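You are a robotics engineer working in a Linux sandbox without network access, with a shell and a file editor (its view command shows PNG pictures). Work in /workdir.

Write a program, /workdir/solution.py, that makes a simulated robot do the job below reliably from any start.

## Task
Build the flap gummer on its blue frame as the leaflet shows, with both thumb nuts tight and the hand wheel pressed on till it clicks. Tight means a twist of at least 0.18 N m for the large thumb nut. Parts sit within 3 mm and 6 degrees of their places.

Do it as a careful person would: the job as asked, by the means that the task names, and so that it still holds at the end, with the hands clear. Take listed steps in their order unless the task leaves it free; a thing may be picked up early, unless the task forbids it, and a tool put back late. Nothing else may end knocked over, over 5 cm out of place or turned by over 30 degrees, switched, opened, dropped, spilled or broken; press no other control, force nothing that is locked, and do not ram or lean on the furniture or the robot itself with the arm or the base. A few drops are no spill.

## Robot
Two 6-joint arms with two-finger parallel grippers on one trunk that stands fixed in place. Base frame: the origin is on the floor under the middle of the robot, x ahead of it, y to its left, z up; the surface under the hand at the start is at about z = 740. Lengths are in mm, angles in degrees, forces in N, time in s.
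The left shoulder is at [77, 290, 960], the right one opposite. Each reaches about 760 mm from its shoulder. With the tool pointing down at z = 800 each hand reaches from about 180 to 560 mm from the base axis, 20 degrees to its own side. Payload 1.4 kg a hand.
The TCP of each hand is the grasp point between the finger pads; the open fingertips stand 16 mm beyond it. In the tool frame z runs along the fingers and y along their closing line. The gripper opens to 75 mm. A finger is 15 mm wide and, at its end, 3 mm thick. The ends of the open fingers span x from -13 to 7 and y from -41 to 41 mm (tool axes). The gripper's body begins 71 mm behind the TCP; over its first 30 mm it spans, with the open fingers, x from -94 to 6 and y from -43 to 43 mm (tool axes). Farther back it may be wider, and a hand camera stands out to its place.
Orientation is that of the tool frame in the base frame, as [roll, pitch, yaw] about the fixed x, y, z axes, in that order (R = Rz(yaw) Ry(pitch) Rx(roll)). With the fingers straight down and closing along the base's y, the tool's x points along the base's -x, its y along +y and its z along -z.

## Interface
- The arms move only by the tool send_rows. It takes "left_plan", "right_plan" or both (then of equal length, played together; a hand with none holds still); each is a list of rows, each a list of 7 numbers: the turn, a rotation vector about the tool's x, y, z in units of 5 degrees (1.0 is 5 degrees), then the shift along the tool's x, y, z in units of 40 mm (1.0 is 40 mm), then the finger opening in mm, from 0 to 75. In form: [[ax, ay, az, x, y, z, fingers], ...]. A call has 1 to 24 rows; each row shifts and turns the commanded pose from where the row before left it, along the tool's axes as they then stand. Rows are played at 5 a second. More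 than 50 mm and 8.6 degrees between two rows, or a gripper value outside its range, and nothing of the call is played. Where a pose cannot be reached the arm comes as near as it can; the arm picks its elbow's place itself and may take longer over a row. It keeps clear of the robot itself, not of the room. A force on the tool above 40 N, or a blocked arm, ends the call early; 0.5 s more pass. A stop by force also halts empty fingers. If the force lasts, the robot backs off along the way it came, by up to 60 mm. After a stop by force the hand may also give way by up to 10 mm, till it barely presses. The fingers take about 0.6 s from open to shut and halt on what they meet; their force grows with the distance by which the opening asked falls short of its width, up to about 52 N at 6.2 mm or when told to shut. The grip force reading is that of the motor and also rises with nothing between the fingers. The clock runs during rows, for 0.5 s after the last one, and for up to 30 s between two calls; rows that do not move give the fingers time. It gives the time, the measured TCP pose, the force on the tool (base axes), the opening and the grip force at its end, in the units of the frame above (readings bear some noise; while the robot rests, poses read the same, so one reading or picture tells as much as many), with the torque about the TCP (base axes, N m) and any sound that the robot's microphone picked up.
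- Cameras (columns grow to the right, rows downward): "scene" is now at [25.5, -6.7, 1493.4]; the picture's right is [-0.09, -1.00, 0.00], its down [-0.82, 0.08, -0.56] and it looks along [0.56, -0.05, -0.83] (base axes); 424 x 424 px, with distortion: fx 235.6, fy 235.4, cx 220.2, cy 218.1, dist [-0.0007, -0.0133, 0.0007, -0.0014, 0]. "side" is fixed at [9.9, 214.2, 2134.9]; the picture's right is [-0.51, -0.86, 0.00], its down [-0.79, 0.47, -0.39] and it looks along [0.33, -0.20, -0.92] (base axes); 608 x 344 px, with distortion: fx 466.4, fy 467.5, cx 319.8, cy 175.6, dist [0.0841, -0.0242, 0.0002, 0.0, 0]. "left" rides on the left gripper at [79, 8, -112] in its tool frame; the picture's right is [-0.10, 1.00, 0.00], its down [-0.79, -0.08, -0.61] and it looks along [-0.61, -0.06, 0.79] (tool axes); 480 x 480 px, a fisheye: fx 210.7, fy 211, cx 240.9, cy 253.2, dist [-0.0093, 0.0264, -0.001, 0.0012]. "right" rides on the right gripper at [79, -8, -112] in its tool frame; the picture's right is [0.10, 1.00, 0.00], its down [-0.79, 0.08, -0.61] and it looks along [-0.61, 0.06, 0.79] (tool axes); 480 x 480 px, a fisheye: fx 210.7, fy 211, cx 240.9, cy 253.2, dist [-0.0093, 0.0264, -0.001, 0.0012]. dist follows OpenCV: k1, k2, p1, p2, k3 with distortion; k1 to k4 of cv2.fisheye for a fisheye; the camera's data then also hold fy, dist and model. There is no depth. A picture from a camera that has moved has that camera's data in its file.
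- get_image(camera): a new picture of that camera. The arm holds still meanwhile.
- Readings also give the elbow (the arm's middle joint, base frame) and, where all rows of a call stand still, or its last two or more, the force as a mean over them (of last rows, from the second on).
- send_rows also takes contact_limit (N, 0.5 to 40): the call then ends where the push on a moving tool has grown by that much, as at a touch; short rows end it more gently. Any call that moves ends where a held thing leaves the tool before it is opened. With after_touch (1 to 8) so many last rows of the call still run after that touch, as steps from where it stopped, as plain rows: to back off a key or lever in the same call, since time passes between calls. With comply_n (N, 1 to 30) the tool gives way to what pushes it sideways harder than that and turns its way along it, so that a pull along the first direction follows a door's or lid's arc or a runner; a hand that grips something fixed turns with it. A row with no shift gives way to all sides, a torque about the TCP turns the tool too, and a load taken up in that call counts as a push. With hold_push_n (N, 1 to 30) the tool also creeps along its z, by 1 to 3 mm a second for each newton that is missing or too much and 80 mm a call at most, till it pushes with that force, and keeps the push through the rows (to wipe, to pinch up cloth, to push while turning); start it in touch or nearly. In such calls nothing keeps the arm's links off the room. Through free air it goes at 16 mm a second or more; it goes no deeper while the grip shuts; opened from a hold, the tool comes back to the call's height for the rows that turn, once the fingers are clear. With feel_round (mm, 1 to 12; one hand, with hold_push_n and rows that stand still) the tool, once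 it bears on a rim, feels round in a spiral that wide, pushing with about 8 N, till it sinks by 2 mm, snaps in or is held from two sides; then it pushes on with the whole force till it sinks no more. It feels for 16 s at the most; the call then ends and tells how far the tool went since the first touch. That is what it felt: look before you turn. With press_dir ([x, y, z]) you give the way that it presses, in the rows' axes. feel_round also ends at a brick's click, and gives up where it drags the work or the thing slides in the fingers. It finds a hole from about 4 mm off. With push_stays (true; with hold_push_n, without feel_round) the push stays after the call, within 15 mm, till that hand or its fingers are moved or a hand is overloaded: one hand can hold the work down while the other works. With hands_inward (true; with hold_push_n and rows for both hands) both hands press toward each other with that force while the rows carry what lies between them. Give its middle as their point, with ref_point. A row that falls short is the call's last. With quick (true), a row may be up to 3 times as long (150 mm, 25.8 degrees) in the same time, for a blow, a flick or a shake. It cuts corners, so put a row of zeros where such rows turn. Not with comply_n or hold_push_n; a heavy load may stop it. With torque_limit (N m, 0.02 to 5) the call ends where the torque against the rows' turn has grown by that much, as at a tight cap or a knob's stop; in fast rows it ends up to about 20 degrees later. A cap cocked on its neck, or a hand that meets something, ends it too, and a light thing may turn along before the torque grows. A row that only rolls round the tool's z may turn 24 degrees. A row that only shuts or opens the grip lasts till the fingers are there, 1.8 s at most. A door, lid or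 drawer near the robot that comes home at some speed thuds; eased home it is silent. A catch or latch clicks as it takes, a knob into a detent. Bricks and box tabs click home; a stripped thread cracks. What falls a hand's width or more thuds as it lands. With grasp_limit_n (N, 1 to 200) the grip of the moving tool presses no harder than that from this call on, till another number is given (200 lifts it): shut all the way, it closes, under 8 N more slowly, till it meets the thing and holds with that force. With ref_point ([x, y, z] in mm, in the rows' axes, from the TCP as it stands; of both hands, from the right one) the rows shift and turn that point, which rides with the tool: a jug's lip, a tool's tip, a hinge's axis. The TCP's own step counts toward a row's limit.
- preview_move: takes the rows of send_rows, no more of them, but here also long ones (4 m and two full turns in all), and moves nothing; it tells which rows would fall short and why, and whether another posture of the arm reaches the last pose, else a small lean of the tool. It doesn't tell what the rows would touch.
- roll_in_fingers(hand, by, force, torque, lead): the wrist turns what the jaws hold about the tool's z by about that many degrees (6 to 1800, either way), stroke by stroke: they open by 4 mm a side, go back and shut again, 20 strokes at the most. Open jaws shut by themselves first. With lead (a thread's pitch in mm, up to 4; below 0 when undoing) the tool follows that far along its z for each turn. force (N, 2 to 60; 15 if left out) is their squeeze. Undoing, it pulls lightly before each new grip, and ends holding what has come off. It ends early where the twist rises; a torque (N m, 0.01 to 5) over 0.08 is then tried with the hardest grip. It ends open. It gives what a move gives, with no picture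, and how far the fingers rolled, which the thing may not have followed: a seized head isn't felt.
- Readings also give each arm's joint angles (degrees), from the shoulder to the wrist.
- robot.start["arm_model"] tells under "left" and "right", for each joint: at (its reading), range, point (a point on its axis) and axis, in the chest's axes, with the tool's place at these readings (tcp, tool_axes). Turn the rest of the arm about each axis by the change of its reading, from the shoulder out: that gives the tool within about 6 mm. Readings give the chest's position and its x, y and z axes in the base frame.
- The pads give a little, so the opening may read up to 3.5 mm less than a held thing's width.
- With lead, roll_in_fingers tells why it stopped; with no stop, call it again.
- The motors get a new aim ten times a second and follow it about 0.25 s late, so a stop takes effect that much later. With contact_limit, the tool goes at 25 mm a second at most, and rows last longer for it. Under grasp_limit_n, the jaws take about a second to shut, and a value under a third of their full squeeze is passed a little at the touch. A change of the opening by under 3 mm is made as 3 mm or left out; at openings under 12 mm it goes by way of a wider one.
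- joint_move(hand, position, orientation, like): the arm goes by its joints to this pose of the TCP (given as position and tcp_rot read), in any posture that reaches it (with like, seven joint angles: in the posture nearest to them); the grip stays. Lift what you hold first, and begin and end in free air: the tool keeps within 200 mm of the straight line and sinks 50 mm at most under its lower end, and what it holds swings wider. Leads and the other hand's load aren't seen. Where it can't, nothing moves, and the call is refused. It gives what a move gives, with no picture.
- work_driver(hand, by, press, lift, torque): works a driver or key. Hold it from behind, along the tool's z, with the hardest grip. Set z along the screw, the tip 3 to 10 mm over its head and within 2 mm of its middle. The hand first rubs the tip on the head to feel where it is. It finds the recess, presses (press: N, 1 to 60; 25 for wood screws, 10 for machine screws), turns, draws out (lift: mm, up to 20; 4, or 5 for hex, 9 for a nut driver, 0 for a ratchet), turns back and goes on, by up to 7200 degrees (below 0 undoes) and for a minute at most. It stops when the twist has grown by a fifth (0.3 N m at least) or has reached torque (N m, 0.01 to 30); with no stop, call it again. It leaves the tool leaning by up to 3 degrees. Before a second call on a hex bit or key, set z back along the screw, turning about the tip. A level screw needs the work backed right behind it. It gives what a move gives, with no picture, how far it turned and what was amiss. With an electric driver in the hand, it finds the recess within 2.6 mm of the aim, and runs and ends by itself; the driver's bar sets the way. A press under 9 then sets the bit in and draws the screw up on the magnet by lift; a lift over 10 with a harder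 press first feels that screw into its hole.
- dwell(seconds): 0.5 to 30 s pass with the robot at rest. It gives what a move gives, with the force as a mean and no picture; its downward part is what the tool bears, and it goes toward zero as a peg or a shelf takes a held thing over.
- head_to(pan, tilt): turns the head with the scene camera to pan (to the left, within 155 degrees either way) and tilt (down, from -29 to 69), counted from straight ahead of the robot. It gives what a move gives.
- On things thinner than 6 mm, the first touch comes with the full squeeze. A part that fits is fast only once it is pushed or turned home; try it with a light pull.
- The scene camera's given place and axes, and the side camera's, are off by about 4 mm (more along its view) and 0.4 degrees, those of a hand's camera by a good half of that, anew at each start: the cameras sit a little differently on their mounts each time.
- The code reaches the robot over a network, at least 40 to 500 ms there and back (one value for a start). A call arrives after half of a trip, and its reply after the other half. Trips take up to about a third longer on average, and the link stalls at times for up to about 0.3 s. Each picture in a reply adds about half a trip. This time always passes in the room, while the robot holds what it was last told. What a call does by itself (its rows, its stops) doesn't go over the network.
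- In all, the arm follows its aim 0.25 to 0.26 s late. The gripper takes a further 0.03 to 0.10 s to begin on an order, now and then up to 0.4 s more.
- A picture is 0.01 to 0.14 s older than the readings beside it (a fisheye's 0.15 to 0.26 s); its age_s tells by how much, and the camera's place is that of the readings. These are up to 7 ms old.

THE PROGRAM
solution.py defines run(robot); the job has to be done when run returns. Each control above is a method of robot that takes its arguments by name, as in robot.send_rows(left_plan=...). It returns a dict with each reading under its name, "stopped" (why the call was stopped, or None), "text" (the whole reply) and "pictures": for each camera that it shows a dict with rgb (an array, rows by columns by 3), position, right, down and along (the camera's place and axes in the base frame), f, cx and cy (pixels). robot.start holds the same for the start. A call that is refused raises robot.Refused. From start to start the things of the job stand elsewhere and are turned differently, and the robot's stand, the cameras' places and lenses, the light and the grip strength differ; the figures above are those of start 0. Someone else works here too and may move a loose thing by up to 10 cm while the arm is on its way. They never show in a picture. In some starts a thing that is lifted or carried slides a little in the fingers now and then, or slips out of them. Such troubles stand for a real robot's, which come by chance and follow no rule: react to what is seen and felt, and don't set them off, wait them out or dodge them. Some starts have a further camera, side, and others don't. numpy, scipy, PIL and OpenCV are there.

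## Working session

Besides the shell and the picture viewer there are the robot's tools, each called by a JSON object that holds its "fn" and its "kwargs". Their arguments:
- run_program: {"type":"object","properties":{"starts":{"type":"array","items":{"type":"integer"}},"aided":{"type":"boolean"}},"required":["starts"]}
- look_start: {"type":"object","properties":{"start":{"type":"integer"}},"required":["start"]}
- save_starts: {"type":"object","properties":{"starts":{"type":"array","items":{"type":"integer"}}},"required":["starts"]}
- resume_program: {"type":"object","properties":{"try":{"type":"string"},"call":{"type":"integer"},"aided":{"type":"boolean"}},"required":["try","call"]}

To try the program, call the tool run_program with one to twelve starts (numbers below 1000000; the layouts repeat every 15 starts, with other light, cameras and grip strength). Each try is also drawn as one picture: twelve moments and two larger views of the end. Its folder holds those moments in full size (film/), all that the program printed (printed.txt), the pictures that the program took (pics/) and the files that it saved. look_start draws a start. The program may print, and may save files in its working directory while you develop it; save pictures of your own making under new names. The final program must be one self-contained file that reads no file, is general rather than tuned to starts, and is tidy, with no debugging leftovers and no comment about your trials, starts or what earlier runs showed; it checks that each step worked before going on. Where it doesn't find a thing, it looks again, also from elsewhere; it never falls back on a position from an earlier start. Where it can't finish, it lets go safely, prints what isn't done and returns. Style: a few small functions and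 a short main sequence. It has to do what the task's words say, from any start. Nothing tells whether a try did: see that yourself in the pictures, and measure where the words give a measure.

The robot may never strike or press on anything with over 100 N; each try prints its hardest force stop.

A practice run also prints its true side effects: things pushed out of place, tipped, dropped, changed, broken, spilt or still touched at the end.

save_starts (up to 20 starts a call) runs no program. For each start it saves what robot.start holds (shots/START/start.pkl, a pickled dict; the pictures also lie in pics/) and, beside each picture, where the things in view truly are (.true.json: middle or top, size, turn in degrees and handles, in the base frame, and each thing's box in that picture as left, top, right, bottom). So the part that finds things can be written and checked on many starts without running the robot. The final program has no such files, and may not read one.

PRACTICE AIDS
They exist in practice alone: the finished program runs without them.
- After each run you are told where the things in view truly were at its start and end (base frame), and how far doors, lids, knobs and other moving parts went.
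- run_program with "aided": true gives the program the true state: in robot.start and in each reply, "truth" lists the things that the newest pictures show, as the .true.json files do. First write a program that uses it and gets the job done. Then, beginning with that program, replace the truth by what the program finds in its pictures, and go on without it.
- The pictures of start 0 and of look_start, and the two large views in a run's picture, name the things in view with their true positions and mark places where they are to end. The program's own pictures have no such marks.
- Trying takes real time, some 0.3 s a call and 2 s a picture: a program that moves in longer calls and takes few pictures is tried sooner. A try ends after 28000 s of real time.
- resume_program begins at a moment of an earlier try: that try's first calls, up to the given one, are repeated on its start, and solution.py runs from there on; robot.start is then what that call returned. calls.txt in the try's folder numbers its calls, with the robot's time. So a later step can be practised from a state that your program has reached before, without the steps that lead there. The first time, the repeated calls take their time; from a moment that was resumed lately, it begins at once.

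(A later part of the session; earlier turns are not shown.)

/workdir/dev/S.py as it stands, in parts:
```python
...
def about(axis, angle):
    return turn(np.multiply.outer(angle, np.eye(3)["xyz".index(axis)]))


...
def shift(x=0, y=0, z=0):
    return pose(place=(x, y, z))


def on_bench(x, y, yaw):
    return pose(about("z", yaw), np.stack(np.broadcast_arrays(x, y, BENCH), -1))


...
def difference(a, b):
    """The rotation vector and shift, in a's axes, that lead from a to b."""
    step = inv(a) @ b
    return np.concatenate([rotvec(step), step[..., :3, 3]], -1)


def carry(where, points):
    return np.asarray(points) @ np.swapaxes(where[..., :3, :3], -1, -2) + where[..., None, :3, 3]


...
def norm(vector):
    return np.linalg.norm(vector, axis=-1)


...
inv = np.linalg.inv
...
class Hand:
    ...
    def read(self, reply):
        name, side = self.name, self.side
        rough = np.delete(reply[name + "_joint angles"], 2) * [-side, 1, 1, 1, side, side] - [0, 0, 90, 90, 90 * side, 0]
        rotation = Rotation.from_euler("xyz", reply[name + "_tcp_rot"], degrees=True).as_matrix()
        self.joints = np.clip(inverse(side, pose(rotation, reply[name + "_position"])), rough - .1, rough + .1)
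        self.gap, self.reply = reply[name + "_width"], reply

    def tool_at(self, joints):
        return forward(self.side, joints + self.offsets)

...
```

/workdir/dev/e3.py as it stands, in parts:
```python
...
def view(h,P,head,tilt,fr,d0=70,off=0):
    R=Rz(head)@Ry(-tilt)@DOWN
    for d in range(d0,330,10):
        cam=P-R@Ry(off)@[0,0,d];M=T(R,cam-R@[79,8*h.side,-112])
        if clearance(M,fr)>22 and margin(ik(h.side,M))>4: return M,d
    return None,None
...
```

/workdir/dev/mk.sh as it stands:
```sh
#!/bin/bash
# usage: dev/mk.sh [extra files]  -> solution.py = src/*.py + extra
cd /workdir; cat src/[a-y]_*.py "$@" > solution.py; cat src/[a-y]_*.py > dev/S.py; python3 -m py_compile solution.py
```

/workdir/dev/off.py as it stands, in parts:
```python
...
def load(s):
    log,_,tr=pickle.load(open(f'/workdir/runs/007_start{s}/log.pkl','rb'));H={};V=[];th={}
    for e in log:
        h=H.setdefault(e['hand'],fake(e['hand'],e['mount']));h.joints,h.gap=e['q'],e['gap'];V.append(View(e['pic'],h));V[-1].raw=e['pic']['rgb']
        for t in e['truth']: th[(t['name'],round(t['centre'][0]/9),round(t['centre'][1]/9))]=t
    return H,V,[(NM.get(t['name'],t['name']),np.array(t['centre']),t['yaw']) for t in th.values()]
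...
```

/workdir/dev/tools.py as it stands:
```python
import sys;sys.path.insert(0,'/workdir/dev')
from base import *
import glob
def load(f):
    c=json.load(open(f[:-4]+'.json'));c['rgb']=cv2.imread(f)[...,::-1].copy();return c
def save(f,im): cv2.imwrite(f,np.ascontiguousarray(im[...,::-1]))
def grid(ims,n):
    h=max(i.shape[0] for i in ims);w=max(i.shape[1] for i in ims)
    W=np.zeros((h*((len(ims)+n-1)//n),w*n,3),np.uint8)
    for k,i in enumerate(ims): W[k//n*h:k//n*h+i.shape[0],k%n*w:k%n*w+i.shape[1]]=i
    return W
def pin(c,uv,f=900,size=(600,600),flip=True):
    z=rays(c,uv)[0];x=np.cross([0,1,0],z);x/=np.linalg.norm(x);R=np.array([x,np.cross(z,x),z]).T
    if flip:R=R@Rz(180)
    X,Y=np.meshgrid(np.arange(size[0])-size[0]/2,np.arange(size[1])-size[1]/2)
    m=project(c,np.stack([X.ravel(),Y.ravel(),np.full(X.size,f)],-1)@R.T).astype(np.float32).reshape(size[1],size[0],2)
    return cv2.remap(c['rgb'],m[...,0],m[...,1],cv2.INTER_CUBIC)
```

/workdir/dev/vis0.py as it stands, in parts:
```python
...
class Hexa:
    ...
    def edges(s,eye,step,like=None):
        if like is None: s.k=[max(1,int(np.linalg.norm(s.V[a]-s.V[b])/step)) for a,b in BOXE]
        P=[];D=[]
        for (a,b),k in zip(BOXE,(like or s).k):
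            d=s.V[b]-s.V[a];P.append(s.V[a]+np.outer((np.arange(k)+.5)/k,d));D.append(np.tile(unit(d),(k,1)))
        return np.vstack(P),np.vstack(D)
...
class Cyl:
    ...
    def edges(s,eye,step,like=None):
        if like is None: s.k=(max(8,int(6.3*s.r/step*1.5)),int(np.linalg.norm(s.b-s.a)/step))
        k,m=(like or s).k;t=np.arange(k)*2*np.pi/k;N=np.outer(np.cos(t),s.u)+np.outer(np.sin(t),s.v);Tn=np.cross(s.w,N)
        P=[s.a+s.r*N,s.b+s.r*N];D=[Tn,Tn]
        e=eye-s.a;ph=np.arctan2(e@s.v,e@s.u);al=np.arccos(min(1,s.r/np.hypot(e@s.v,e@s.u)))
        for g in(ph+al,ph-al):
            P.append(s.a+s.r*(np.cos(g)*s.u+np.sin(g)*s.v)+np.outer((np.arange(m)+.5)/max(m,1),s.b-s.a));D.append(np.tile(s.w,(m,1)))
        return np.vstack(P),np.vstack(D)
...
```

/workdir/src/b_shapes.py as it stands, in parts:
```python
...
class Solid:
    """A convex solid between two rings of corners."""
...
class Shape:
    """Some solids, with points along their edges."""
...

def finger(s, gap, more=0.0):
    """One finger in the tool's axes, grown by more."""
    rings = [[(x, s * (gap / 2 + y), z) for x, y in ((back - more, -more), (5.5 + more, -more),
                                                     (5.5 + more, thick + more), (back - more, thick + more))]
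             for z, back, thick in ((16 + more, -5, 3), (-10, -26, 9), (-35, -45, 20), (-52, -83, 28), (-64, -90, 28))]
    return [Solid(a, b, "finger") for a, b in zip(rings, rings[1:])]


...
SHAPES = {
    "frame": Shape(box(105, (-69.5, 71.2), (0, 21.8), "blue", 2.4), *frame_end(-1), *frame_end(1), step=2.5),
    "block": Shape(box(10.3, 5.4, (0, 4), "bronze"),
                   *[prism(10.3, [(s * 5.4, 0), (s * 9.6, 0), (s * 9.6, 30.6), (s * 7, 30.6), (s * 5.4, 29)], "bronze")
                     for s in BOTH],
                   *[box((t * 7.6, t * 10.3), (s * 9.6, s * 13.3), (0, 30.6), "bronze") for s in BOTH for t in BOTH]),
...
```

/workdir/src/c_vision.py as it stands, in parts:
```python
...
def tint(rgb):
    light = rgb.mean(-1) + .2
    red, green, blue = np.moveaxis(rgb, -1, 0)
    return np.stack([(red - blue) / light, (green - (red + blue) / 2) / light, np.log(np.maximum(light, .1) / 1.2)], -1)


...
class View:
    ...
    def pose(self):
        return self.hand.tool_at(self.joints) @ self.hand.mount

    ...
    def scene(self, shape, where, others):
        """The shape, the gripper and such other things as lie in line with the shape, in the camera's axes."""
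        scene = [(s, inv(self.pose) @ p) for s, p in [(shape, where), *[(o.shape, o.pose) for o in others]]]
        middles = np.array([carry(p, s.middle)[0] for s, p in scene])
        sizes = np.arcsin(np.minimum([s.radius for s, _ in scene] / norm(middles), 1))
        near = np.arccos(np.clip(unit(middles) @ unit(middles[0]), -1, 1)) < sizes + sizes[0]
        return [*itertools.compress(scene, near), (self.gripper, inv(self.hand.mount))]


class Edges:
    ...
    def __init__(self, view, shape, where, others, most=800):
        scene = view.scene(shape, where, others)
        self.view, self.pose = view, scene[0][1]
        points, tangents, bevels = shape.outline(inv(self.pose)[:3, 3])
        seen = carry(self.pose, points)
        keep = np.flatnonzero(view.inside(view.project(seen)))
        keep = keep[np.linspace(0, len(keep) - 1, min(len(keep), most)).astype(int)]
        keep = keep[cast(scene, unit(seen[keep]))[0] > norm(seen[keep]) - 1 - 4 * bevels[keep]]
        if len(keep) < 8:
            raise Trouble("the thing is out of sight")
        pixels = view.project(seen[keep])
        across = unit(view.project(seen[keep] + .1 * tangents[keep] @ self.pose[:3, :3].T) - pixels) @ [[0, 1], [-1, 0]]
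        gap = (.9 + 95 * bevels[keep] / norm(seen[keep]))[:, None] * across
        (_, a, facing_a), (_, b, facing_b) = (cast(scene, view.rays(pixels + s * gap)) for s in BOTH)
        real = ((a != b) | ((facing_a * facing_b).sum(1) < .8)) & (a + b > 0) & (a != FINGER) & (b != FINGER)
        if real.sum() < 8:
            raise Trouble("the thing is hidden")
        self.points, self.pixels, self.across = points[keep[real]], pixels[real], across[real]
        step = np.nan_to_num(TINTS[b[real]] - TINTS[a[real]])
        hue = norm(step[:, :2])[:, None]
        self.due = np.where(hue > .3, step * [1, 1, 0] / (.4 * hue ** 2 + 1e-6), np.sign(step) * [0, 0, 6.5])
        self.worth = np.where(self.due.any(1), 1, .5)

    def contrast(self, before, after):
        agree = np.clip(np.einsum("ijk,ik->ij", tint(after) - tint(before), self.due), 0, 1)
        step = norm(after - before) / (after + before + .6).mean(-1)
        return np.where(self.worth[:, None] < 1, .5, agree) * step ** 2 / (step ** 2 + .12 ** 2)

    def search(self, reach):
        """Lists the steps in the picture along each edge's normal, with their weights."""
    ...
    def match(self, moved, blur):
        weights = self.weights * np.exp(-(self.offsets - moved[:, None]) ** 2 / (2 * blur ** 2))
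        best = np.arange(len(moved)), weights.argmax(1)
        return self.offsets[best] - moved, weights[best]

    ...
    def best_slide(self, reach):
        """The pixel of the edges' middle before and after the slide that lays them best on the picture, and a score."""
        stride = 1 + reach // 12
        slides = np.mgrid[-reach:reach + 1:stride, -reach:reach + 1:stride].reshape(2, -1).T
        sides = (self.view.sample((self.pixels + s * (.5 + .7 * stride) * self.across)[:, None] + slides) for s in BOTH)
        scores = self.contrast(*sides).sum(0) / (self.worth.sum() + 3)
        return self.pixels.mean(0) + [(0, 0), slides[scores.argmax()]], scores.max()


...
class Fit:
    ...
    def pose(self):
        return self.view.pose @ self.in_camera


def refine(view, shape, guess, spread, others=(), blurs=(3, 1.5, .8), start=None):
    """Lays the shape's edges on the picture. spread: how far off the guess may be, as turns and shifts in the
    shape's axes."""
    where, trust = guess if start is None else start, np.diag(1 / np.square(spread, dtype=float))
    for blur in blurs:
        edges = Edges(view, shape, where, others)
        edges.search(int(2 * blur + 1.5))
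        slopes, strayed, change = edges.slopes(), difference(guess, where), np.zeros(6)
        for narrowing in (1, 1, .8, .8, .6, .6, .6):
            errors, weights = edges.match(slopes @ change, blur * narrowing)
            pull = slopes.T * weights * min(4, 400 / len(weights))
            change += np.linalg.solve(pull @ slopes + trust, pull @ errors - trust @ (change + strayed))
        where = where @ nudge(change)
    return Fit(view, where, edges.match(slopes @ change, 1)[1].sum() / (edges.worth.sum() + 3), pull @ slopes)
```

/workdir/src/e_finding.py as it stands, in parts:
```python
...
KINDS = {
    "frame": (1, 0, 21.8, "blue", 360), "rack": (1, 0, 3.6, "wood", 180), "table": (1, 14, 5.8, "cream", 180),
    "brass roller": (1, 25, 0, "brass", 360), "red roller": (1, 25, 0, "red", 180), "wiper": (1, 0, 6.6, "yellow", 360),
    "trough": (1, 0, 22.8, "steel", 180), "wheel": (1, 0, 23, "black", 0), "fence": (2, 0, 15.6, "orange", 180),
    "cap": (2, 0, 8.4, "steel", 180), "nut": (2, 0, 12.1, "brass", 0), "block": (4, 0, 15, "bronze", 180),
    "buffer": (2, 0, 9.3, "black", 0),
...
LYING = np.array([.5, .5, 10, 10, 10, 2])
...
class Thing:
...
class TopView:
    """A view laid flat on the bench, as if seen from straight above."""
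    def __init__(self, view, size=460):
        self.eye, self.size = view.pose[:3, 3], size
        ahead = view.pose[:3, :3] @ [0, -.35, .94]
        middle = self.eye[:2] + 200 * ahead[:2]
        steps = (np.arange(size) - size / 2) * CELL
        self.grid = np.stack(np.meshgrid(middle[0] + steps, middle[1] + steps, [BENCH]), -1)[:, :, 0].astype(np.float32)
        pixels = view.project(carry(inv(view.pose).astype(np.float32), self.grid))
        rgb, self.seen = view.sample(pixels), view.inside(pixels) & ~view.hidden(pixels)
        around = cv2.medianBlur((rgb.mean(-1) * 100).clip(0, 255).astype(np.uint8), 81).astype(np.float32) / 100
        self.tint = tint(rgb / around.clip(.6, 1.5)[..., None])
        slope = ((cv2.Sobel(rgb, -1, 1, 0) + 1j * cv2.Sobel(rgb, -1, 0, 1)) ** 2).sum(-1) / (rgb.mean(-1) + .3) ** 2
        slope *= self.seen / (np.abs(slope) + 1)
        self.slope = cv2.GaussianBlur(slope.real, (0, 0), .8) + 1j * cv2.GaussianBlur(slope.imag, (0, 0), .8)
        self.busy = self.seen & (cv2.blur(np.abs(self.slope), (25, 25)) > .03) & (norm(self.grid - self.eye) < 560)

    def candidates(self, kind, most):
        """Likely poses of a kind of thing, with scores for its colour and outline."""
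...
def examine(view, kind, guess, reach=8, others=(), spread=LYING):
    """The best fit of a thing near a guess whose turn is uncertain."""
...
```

```bash
cd /workdir; python3 - <<'E'
p='/workdir/src/c_vision.py';s=open(p).read()
s=s.replace("        self.worth = np.where(self.due.any(1), 1, .5)\n","""        self.worth = np.where(self.due.any(1), 1, .5)
        sorts = 64 * np.maximum(a, b)[real] + 4 * np.minimum(a, b)[real] + np.abs(tangents[keep[real]]).argmax(1)
        self.rarity = (np.bincount(sorts)[sorts] + 6.0) ** -.6

    def share(self, weights):
        \"\"\"How much of the edges these weights stand for; each sort of edge has a say, however short it is.\"\"\"
        return self.rarity @ weights / (self.rarity @ self.worth + .5)
""")
s=s.replace("self.contrast(*sides).sum(0) / (self.worth.sum() + 3)","self.share(self.contrast(*sides))")
s=s.replace("edges.match(slopes @ change, 1)[1].sum() / (edges.worth.sum() + 3)","edges.share(edges.match(slopes @ change, 1)[1])")
open(p,'w').write(s)
p='/workdir/src/e_finding.py';s=open(p).read()
s=s.replace("        self.busy = self.seen & (cv2.blur(np.abs(self.slope), (25, 25)) > .03) & (norm(self.grid - self.eye) < 560)\n",
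"""        self.seen &= norm(self.grid - self.eye) < 560
        self.plain = self.seen & (np.abs(self.slope) < .08) & (np.abs(tint(rgb)) < [.2, .08, .55]).all(-1)
        self.busy = self.seen & (cv2.blur(np.abs(self.slope), (25, 25)) > .03) & (cv2.blur(np.float32(self.plain), (80, 80)) > .12)
""")
s+='''
def sightings(tops, kinds, others=(), spread=LYING):
    """Things of these kinds in the top views, each as its support, its kind and its fits; the likeliest come first."""
    found = []
    for kind in kinds:
        count, symmetry = KINDS[kind][0], KINDS[kind][4]
        fits = [(score, examine(top.view, kind, guess, 30 if kind == "frame" else 7, others, spread))
                for top in tops for guess, score in top.candidates(kind, count + 1)]
        fits = sorted([(score * fit.share ** 2, fit) for score, fit in fits if fit.share > .2], key=lambda item: -item[0])
        while fits:
            off = np.array([difference(fits[0][1].pose, fit.pose) for _, fit in fits])
            same = norm(off[:, 3:5]) < 25 + SHAPES[kind].radius / 4
            askew = np.abs((off[:, 2] + symmetry / 2) % symmetry - symmetry / 2) > 12 if symmetry else False
            agreeing = list(itertools.compress(fits, same & ~np.array(askew)))
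            found.append((sum(score for score, _ in agreeing[:3]), kind, [fit for _, fit in agreeing]))
            fits = list(itertools.compress(fits, ~same))
    return sorted(found, key=lambda item: -item[0])


def levelled(kind, where):
    """The pose of a thing that lies ready on the bench, nearest to a measured one."""
    return on_bench(*where[:2, 3], np.degrees(np.arctan2(where[1, 0], where[0, 0]))) @ shift(z=KINDS[kind][1])


def align_camera(hand, views):
    """Corrects the camera's place on the gripper by how the fingers show in its pictures."""
    fingers = Shape(*finger(-1, hand.gap, colour="black")[:2], *finger(1, hand.gap, colour="black")[:2])
    fits = [refine(view, fingers, hand.tool_at(view.joints), [.2, .2, .2, 3, 3, 3], None, (4, 3, 2, 1, .8)) for view in views]
    best = sorted(fits, key=lambda fit: -fit.share)[:5]
    hand.mount = shift(*-np.median([(hand.mount @ fit.in_camera)[:3, 3] for fit in best], 0)) @ hand.mount


def calibrate(hands, seen):
    """Finds the joints' zero errors, and the things' poses, with which all the fits of each thing agree."""
    things = [thing for thing, _ in seen]
    index, fits = zip(*[(i, fit) for i, (_, fits) in enumerate(seen) for fit in fits])
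    views = list({id(fit.view): fit.view for fit in fits}.values())
    start, in_camera = np.array([thing.pose for thing in things]), np.array([fit.in_camera for fit in fits])
    for where, i, fit in zip(in_camera, index, fits):
        symmetry = KINDS[things[i].kind][4] or 1
        where[:] = where @ pose(about("z", symmetry * np.round(difference(fit.pose, start[i])[2] / symmetry)))
    floor = np.diag(np.square([.4, .4, .4, 1.5, 1.5, 1.5]))
    weights = np.array([np.linalg.cholesky(inv(inv(fit.certainty / 4 + 1e-4 * np.eye(6)) + floor)).T for fit in fits])
    weights[[KINDS[things[i].kind][4] == 0 for i in index], :, 2] = 0

    def errors(values):
        for hand, offsets in zip(hands, values[:12].reshape(2, 6)):
            hand.offsets = offsets
        moves = values[12:].reshape(-1, 3)
        poses = start @ pose(about("z", moves[:, 2]), moves * [1, 1, 0])
        for thing, where in zip(things, poses):
            thing.pose = where
        cameras = {id(view): view.pose for view in views}
        off = difference(np.array([cameras[id(fit.view)] for fit in fits]) @ in_camera, poses[list(index)])
        return np.r_[np.einsum("ijk,ik->ij", weights, off).ravel(), values[:12] / np.tile([.7, 1, 1, 2, 2, 2], 2), values[12:] / 50]

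    values = np.r_[hands[0].offsets, hands[1].offsets, np.zeros(3 * len(things))]
    errors(least_squares(errors, values, loss="soft_l1", x_scale="jac", max_nfev=15).x)


def overlap(a, b):
    """Whether the middle of one thing lies within the outline of the other, or nearly."""
    return any((np.abs(carry(inv(p.pose), q.place)[0] - p.shape.middle)[:2] < (p.shape.high - p.shape.middle)[:2] + 12).all()
               for p, q in ((a, b), (b, a)))


def add_things(things, found):
    """Adds the likeliest of the found things till none of a kind is missing; gives them with their fits."""
    added = []
    for _, kind, fits in found:
        new = Thing(kind, levelled(kind, fits[0].pose))
        rivals = [thing for thing in things if {thing.kind, kind} not in ({"rack", "brass roller"}, {"rack", "red roller"})]
        if sum(thing.kind == kind for thing in things) < KINDS[kind][0] and not any(overlap(new, thing) for thing in rivals):
            things.append(new)
            added.append((new, fits))
    return added

'''
s=s.replace("self.eye, self.size = view.pose[:3, 3], size","self.view, self.eye, self.size = view, view.pose[:3, 3], size")
open(p,'w').write(s)
p='/workdir/src/b_shapes.py';s=open(p).read()
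s=s.replace('def finger(s, gap, more=0.0):','def finger(s, gap, more=0.0, colour="finger"):').replace('Solid(a, b, "finger") for a, b in zip(rings','Solid(a, b, colour) for a, b in zip(rings')
open(p,'w').write(s)
p='/workdir/src/c_vision.py';s=open(p).read()
s=s.replace("        scene = [(s, inv(self.pose) @ p) for s, p in [(shape, where), *[(o.shape, o.pose) for o in others]]]\n","        if others is None:\n            return [(shape, inv(self.pose) @ where)]\n        scene = [(s, inv(self.pose) @ p) for s, p in [(shape, where), *[(o.shape, o.pose) for o in others]]]\n")
open(p,'w').write(s)
E
dev/mk.sh; cat > dev/t_survey.py <<'E'
from off import *
import sys
for s in map(int,sys.argv[1:]):
    H,V,th=load(s);V=V[:22];hs=list(H.values());t0=time.time()
    for h in hs: align_camera(h,[v for v in V if v.hand is h][:8])
    things=[];f=sightings([TopView(v) for v in V],['frame'],spread=np.array([5,5,10,20,20,20]));seen=add_things(things,f);sh=[round(x.share,2) for x in seen[0][1]]
    seen=[(t,[x for x in fs if x.share>.75*fs[0].share]) for t,fs in seen]
    calibrate(hs,seen);o1=np.r_[hs[0].offsets,hs[1].offsets];t1=time.time()
    f=sightings([TopView(v) for v in V],[k for k in KINDS if k!='frame'],things[:1],np.array([1.5,1.5,10,10,10,5]));t2=time.time()
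    seen+=add_things(things,f);calibrate(hs,seen)
    print('start',s,np.array(sh),np.round([t1-t0,t2-t1,time.time()-t2]),np.r_[hs[0].offsets,hs[1].offsets].round(1),'d',np.abs(np.r_[hs[0].offsets,hs[1].offsets]-o1).max().round(1))
    o=[];E=[]
    for t,fs in seen:
        m=carry(t.pose,t.shape.middle)[0];d=[(norm((x[1]-m)[:2]),x[0],(x[1]-m)[:2]) for x in th];d=min(d,key=lambda a:a[0]);sup=[x[0] for x in f if x[2] is fs]
        nxt=[x[0] for x in f if x[1]==t.kind and not any(x[2] is y[1] for y in seen)][:1]
        if d[1]==t.kind and d[0]<30: E.append(d[2])
        elif t.kind not in('nut','wheel','rack'): print('   BAD',t.kind,m.round(),d[:2],sup)
        if sup and (sup[0]<.25 or (nxt and nxt[0]>.5*sup[0])): o.append(f'{t.kind} {len(fs)} {sup[0]:.2f}/{(nxt or [0])[0]:.2f}')
    print('   n',len(things),'err mean',np.mean(E,0),'max',np.abs(E-np.mean(E,0)).max(0),'; '.join(o))
    pickle.dump(([(t.kind,t.pose) for t in things],[(h.offsets,h.mount) for h in hs]),open(f'/workdir/data/world{s}.pkl','wb'))
E
./py dev/t_survey.py 15 16 17 19 20 > /tmp/o1 2>&1 & ./py dev/t_survey.py 22 24 26 27 29 >/tmp/o2 2>&1; wait; cat /tmp/o1 /tmp/o2
```

```text
start 15 [0.58 0.58 0.58 0.54 0.3  0.28 0.29 0.26 0.21] [ 9. 24.  1.] [ 0.1 -0.4  0.2  1.5  0.1 -2.6 -0.2 -0.6  0.3  0.5  2.  -2.3] d 0.8
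   n 20 err mean [ 3.55 -6.98] max [ 7.17 16.71] cap 5 0.69/0.49; cap 3 0.66/0.49; wiper 3 0.45/0.26; trough 3 0.27/0.31; brass roller 3 0.21/0.14; rack 4 0.10/0.04
start 16 [0.57 0.56 0.57 0.54 0.59 0.49 0.48 0.35 0.26 0.26 0.24] [ 8. 23.  1.] [ 0.4 -0.9  0.7  1.2  0.  -0.9  0.8 -0.3 -0.1  0.6 -0.8  0.4] d 0.5
   BAD cap [222. 557. 744.] (np.float64(406.9339506814464), 'wiper') [np.float64(0.5148174716300324)]
   BAD brass roller [514. 253. 765.] (np.float64(44.005516138673954), 'brass roller') [np.float64(0.06948742620867171)]
   n 20 err mean [ 3.69 -3.54] max [ 4.01 17.78] cap 3 0.51/0.49; nut 2 0.49/0.46; red roller 6 0.20/0.00; rack 1 0.07/0.02; brass roller 1 0.07/0.15
start 17 [0.55 0.58 0.35] [ 7. 27.  1.] [-1.8 -0.4  0.3  1.6  1.4  1.9 -1.4 -0.6  1.   4.4  0.8  0.7] d 4.4
   BAD cap [208.  22. 744.] (np.float64(82.192975496219), 'buffer') [np.float64(0.5635169604121243)]
   BAD trough [425.  40. 751.] (np.float64(37.54387940655962), 'trough') [np.float64(0.16651568963428806)]
   n 20 err mean [18.42  8.46] max [8.2  6.64] buffer 8 1.48/0.84; nut 3 1.44/0.79; nut 5 1.10/0.79; buffer 2 0.95/0.84; block 4 0.79/0.55; cap 4 0.73/0.50; block 6 0.66/0.55; block 4 0.60/0.55; cap 3 0.56/0.50; block 3 0.55/0.55; rack 10 0.17/0.08; trough 3 0.17/0.59
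start 19 [0.59 0.59 0.54 0.52 0.52 0.53 0.28 0.27] [ 9. 25.  1.] [-1.9 -0.5 -0.4  1.2  1.8 -2.3 -0.6 -0.2  0.4  3.3 -1.2 -1.1] d 1.0
   BAD trough [ 198. -507.  751.] (np.float64(95.20166081422943), 'cap') [np.float64(0.21431989745505117)]
   n 20 err mean [14.06  6.85] max [9.5  4.51] cap 3 0.85/0.44; nut 3 0.76/0.44; cap 4 0.60/0.44; wiper 2 0.42/0.28; trough 3 0.21/0.32; rack 9 0.10/0.01
start 20 [0.59 0.57 0.59 0.57 0.58 0.54 0.58 0.43 0.42 0.36 0.37 0.33] [ 9. 23.  1.] [-1.3 -0.3 -0.4 -0.2  0.1 -1.3 -0.4 -0.7  0.4  1.5 -1.2 -0.7] d 0.4
   BAD cap [275. 303. 744.] (np.float64(68.17901198035044), 'wiper') [np.float64(0.540389068252614)]
   BAD brass roller [640. 610. 765.] (np.float64(314.52707756953157), 'red roller') [np.float64(0.04824375212950885)]
   n 20 err mean [4.11 8.16] max [8.8  8.06] cap 5 0.69/0.47; cap 3 0.54/0.47; rack 1 0.05/0.03; brass roller 1 0.05/0.07
start 22 [0.55 0.33 0.23 0.28 0.21] [ 8. 24.  1.] [-2.5 -1.5  0.6 -5.2 -0.8  1.1 -2.9 -0.9  1.   1.4 -0.5  2.9] d 2.9
   BAD frame [ 604. -219.  808.] (np.float64(33.4149167182598), 'frame') []
   BAD buffer [ 466. -498.  745.] (np.float64(32.092828119404125), 'buffer') [np.float64(1.4530518877826357)]
   BAD buffer [ 575. -531.  745.] (np.float64(37.155478413100695), 'buffer') [np.float64(1.3143887594530381)]
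   BAD fence [ 697. -372.  748.] (np.float64(39.46571887101555), 'fence') [np.float64(0.9330720822528094)]
   BAD table [ 558. -398.  757.] (np.float64(34.371139822537074), 'table') [np.float64(0.7762017712092646)]
   BAD cap [ 372. -572.  744.] (np.float64(30.069761284313667), 'cap') [np.float64(0.6932635917642708)]
   BAD red roller [641. 143. 765.] (np.float64(33.92422930466487), 'red roller') [np.float64(0.6826179730001257)]
   BAD block [676. -78. 755.] (np.float64(32.16186157307876), 'block') [np.float64(0.5791052080308632)]
   BAD cap [ 643. -541.  744.] (np.float64(39.81885843859626), 'cap') [np.float64(0.5499012797839529)]
   BAD brass roller [362. 164. 765.] (np.float64(24.88152431878143), 'wiper') [np.float64(0.12612563132463722)]
   n 20 err mean [ 0.14 21.55] max [14.67  5.92] block 15 0.74/0.52; block 5 0.72/0.52; cap 5 0.69/0.46; block 13 0.58/0.52; cap 4 0.55/0.46; block 4 0.55/0.52; trough 4 0.35/0.26; brass roller 4 0.13/0.07; rack 6 0.11/0.02
start 24 [0.53] [ 8. 24.  1.] [-1.6 -0.8  0.7  0.7 -0.3  2.7 -1.5 -1.1  2.2  2.1  2.1 -0.2] d 2.7
   BAD brass roller [ 368. -586.  765.] (np.float64(613.9807754452456), 'nut') [np.float64(0.10168674045158335)]
   n 20 err mean [ 5.01 11.14] max [26.72  8.12] block 4 0.54/0.29; red roller 6 0.25/0.06; brass roller 1 0.10/0.09; rack 3 0.06/0.05
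start 26 [0.63 0.61 0.6  0.55 0.52 0.44 0.39 0.34 0.33 0.32 0.29] [ 8. 24.  1.] [-1.  -0.7  0.4  1.9  1.8  1.1 -0.4  0.  -0.2  2.9  2.   0. ] d 0.6
   BAD cap [250. 474. 744.] (np.float64(307.3579818136584), 'wiper') [np.float64(0.6654544816467025)]
   n 20 err mean [11.32 -1.96] max [3.   8.43] cap 5 0.75/0.55; cap 3 0.67/0.55; trough 9 0.55/0.31; brass roller 3 0.12/0.13; rack 3 0.12/0.03
start 27 [0.62 0.56 0.56 0.56 0.54 0.55 0.58 0.4  0.36 0.32 0.27] [ 9. 22.  1.] [-0.9 -0.7  0.3 -0.8  0.3  2.7  0.2 -1.4  1.2 -1.  -0.9 -0.6] d 1.1
   BAD trough [428. 330. 751.] (np.float64(31.01227429930253), 'trough') [np.float64(0.26543422498207137)]
   BAD brass roller [681. 590. 765.] (np.float64(291.15151271164325), 'red roller') [np.float64(0.04567932150900223)]
   n 20 err mean [-0.11  3.4 ] max [4.54 4.64] cap 3 0.67/0.49; cap 3 0.61/0.49; trough 2 0.27/0.19; rack 2 0.07/0.03; brass roller 1 0.05/0.14
start 29 [0.5  0.51 0.45 0.35 0.3  0.3  0.2 ] [ 9. 25.  1.] [-0.3 -2.1  2.5 -0.2 -1.1 -1.  -0.6  0.1  0.   4.3 -0.6 -1.8] d 2.5
   BAD cap [127. 761. 744.] (np.float64(637.1486636404082), 'wiper') [np.float64(0.5126345707213504)]
   n 20 err mean [16.    5.64] max [ 9.13 11.94] nut 4 0.79/0.46; block 7 0.65/0.39; block 15 0.59/0.39; block 6 0.56/0.39; cap 3 0.51/0.43; block 3 0.51/0.39; cap 3 0.45/0.43; brass roller 4 0.19/0.07; rack 8 0.16/0.00
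```

```bash
cd /workdir && ls && wc -l src/* && ls runs | tail -30
```

```text
__pycache__
data
dev
pics
py
runs
shots
solution.py
src
start0
v
   77 src/a_geometry.py
  140 src/b_shapes.py
  183 src/c_vision.py
  103 src/d_arm.py
  165 src/e_finding.py
  668 total
002_start2
003_start9
004_start3
005_start8
005_start9
006_start12
006_start8
007_start15
007_start16
007_start17
007_start19
007_start20
007_start22
007_start24
007_start26
007_start27
007_start29
```

```bash
cd /workdir && cat src/a_geometry.py src/b_shapes.py
```

```text
"""Builds the flap gummer with two soft arms, guided by the hand cameras. Lengths in mm, angles in degrees."""
import itertools

import cv2
import numpy as np
from scipy.optimize import least_squares
from scipy.spatial.transform import Rotation

BENCH = 740.0
DOWN = np.diag([-1.0, 1, -1])
UP = np.array([0.0, 0, 1])


class Trouble(Exception):
    """A step did not work out."""


# ---------------------------------------------------------------- geometry

def turn(vector):
    return Rotation.from_rotvec(np.array(vector, float), degrees=True).as_matrix()


def rotvec(rotation):
    return Rotation.from_matrix(rotation[..., :3, :3]).as_rotvec(degrees=True)


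def about(axis, angle):
    return turn(np.multiply.outer(angle, np.eye(3)["xyz".index(axis)]))


def pose(rotation=np.eye(3), place=(0, 0, 0)):
    out = np.zeros(np.broadcast_shapes(np.shape(rotation)[:-2], np.shape(place)[:-1]) + (4, 4))
    out[..., :3, :3], out[..., :3, 3], out[..., 3, 3] = rotation, place, 1
    return out


def shift(x=0, y=0, z=0):
    return pose(place=(x, y, z))


def on_bench(x, y, yaw):
    return pose(about("z", yaw), np.stack(np.broadcast_arrays(x, y, BENCH), -1))


def nudge(six):
    """The pose for a rotation vector and a shift."""
    return pose(turn(six[:3]), six[3:])


def difference(a, b):
    """The rotation vector and shift, in a's axes, that lead from a to b."""
    step = inv(a) @ b
    return np.concatenate([rotvec(step), step[..., :3, 3]], -1)


def carry(where, points):
    return np.asarray(points) @ np.swapaxes(where[..., :3, :3], -1, -2) + where[..., None, :3, 3]


def unit(vector):
    return vector / (norm(vector)[..., None] + 1e-12)


def norm(vector):
    return np.linalg.norm(vector, axis=-1)


def line(a, b, step=12.0):
    """Poses on the straight way from a to b, without a."""
    six = difference(a, b)
    count = int(max(norm(six[3:]) / step, norm(six[:3]) / 4)) + 1
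    return [a @ nudge(six * (i + 1) / count) for i in range(count)]


inv = np.linalg.inv


# ---------------------------------------------------------------- shapes

# Red against blue, green against purple, and lightness, all relative to the bench; nan stands for any.
ANY = np.nan
COLOURS = dict(bench=(0, 0, 0), blue=(-.55, -.05, ANY), bronze=(.95, -.1, ANY), brass=(.8, .15, ANY),
               red=(.75, -.4, ANY), orange=(1, -.28, ANY), yellow=(1.1, .25, ANY), wood=(.55, -.08, ANY),
               cream=(.1, 0, 1), steel=(0, 0, ANY), black=(0, 0, -1), hole=(ANY, ANY, -2), finger=(0, 0, -1))
TINTS = np.array(list(COLOURS.values()), float)
FINGER = list(COLOURS).index("finger")


class Solid:
    """A convex solid between two rings of corners."""

    def __init__(self, lower, upper, colour, bevel=0.0):
        count = len(lower)
        self.colour, self.bevel = list(COLOURS).index(colour), bevel
        self.corners = c = np.vstack([lower, upper]).astype(float)
        i = np.arange(count)
        j = (i + 1) % count
        lids = [np.cross(c[k + 1] - c[k], c[k + count // 2 + 1] - c[k]) for k in (0, count)]
        normals, anchors = unit(np.vstack([np.cross(c[j] - c[i], c[i + count] - c[i]), *lids])), c[np.r_[i, 0, count]]
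        self.normals = normals * np.sign(((anchors - c.mean(0)) * normals).sum(1))[:, None]
        self.offsets = (self.normals * anchors).sum(1)
        self.faces = [*c[np.c_[i, j, j + count, i + count]], c[:count], c[count:]]
        self.edges = c[np.c_[np.r_[i, i + count, i], np.r_[j, j + count, i + count]]]
        self.sides = self.normals[np.c_[np.r_[i, i, i], np.r_[0 * i + count, 0 * i + count + 1, (i - 1) % count]]]


class Shape:
    """Some solids, with points along their edges."""

    def __init__(self, *solids, step=2.0):
        self.solids = solids
        self.normals, self.offsets, self.corners, edges, sides = (
            np.concatenate([getattr(solid, name) for solid in solids])
            for name in ("normals", "offsets", "corners", "edges", "sides"))
        self.low, self.high = self.corners.min(0), self.corners.max(0)
        self.middle, self.radius = (self.low + self.high) / 2, norm(self.high - self.low) / 2
        along = edges[:, 1] - edges[:, 0]
        counts = np.ceil(norm(along) / step).astype(int) * (norm(along) > .5)
        edge = np.repeat(np.arange(len(edges)), counts)
        share = np.concatenate([(np.arange(count) + .5) / count for count in counts if count])
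        self.points = edges[edge, 0] + share[:, None] * along[edge]
        self.tangents, self.sides = unit(along[edge]), sides[edge]
        self.bevels = np.concatenate([[solid.bevel] * len(solid.edges) for solid in solids])[edge]

    def outline(self, eye):
        """Points, directions and bevels of the edges that would show from eye if nothing hid them."""
        facing = np.einsum("ijk,ik->ij", self.sides, eye - self.points) > 0
        rim, both, flat = facing[:, 0] ^ facing[:, 1], self.sides.sum(1), self.sides.prod(1).sum(1)
        outward = unit(np.cross(self.tangents, eye - self.points))
        outward = np.where(rim[:, None], outward * np.sign((outward * both).sum(1))[:, None], unit(both))
        points = self.points + self.bevels[:, None] * (outward - both / (1 + flat)[:, None])
        shown = rim | (facing.all(1) & (flat < .8))
        return points[shown], self.tangents[shown], self.bevels[shown]


def span(size):
    return (-size, size) if np.isscalar(size) else size


def prism(x, outline, colour, bevel=0.0):
    return Solid(*[[(end, y, z) for y, z in outline] for end in span(x)], colour, bevel)


def box(x, y, z, colour, bevel=0.0):
    y, z = span(y), span(z)
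    return prism(x, [(y[0], z[0]), (y[1], z[0]), (y[1], z[1]), (y[0], z[1])], colour, bevel)


def circle(radius):
    count = 12 if radius < 5 else 24
    angles = np.arange(count) * 2 * np.pi / count
    return np.c_[np.cos(angles), np.sin(angles)] * radius * 2 / (1 + np.cos(np.pi / count))


def peg(x, y, z, radius, colour):
    return Solid(*[[(x + u, y + v, end) for u, v in circle(radius)] for end in z], colour)


def hole(x, y, z, radius):
    return peg(x, y, (z - .3, z + .1), radius, "hole")


def axle(x, radius, colour="steel"):
    return prism(x, circle(radius), colour)


def frame_end(s):
    """Posts, lugs, pins and stud at one end of the frame: x runs along the rollers, y from the label to the back."""
    x, base, top = (s * 83.4, s * 96.7), 21.8, 108
    outlines = ([(-14.5, base), (5.3, base), (5.3, 105), (2.3, top), (-14.5, top)],
                [(25.5, base), (45.3, base), (45.3, top), (28.5, top), (25.5, 105)],
                [(45.3, base), (48.8, base), (48.8, 58), (45.3, 61)],
                [(57.8, base), (67.3, base), (67.3, 60), (60.8, 60), (57.8, 57)])
    blocks = ((x, (5.3, 25.5), 45), (x, (48.8, 57.8), 48.5), ((s * 59.2, s * 72.5), (-61, -15.9), 64),
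              ((s * 42.4, s * 58), (-13.6, -10.8), 26), ((s * 42.4, s * 58), (41.5, 45.2), 26),
              ((s * 77.1, s * 80.6), (.3, 30), 26))
    pins = ((90, 35.4, (top, 136.5), 2.9), (90, -4.6, (top, 120), 2.5),
            (66, -51.1, (64, 83.6), 2.5), (66, -23.1, (64, 83.6), 2.5))
    return ([prism(x, outline, "blue") for outline in outlines]
            + [box(u, v, (base, height), "blue") for u, v, height in blocks]
            + [peg(s * u, v, z, radius, "steel") for u, v, z, radius in pins])


def finger(s, gap, more=0.0, colour="finger"):
    """One finger in the tool's axes, grown by more."""
    rings = [[(x, s * (gap / 2 + y), z) for x, y in ((back - more, -more), (5.5 + more, -more),
                                                     (5.5 + more, thick + more), (back - more, thick + more))]
             for z, back, thick in ((16 + more, -5, 3), (-10, -26, 9), (-35, -45, 20), (-52, -83, 28), (-64, -90, 28))]
    return [Solid(a, b, colour) for a, b in zip(rings, rings[1:])]


BOTH = (-1, 1)
PALM = [box((-90, 3), 44, (-90, -68), "finger"), peg(-44, 0, (-250, -90), 30, "finger")]
SHAPES = {
    "frame": Shape(box(105, (-69.5, 71.2), (0, 21.8), "blue", 2.4), *frame_end(-1), *frame_end(1), step=2.5),
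    "block": Shape(box(10.3, 5.4, (0, 4), "bronze"),
                   *[prism(10.3, [(s * 5.4, 0), (s * 9.6, 0), (s * 9.6, 30.6), (s * 7, 30.6), (s * 5.4, 29)], "bronze")
                     for s in BOTH],
                   *[box((t * 7.6, t * 10.3), (s * 9.6, s * 13.3), (0, 30.6), "bronze") for s in BOTH for t in BOTH]),
    "trough": Shape(box(74.5, 23.5, (0, 1.5), "steel"), *[box(75.8, (s * 23.5, s * 25), (0, 22.8), "steel") for s in BOTH],
                    *[box((s * 74.3, s * 75.8), 23.5, (0, 22.8), "steel") for s in BOTH]),
    "brass roller": Shape(axle(69, 17, "brass"), axle(78.2, 7.6), axle(102.8, 4.9), axle((102, 106), 7.3),
                          axle((106, 119), 3.7)),
    "red roller": Shape(axle(69, 13.9, "red"), axle(78.2, 7.6), axle(102.8, 4.9)),
    "wiper": Shape(box(100, 4.1, (0, 22), "steel"), box(81.5, (-20.6, -4.1), (5, 6.6), "yellow")),
    "cap": Shape(box(11, 28.9, (0, 8.4), "steel"), hole(0, -20, 8.4, 3.35), hole(0, 20, 8.4, 3.35)),
    "buffer": Shape(peg(0, 0, (0, 9.3), 9, "black"), hole(0, 0, 9.3, 3.3)),
    "nut": Shape(peg(0, 0, (0, 12.1), 12.5, "brass"), hole(0, 0, 12.1, 2.95)),
    "wheel": Shape(peg(0, 0, (15, 23), 27, "black"), peg(0, 0, (0, 15), 9, "black"), peg(0, 0, (22, 23.2), 6, "brass")),
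    "table": Shape(box(79.9, 28, (0, 5.8), "cream"), *[hole(s * 66, t * 14, 5.8, 3.4) for s in BOTH for t in BOTH]),
    "fence": Shape(box(7, 25.8, (0, 15.6), "orange"), hole(0, -14, 15.6, 3.4), hole(0, 14, 15.6, 3.4)),
    "rack": Shape(box(100, 74.5, (0, 3.6), "wood"),
                  *[box((s * 83.5, s * 93.5), (y + t * 5, y + t * 15), (3.6, 29), "wood")
                    for s in BOTH for t in BOTH for y in (-40, 40)]),
}
```

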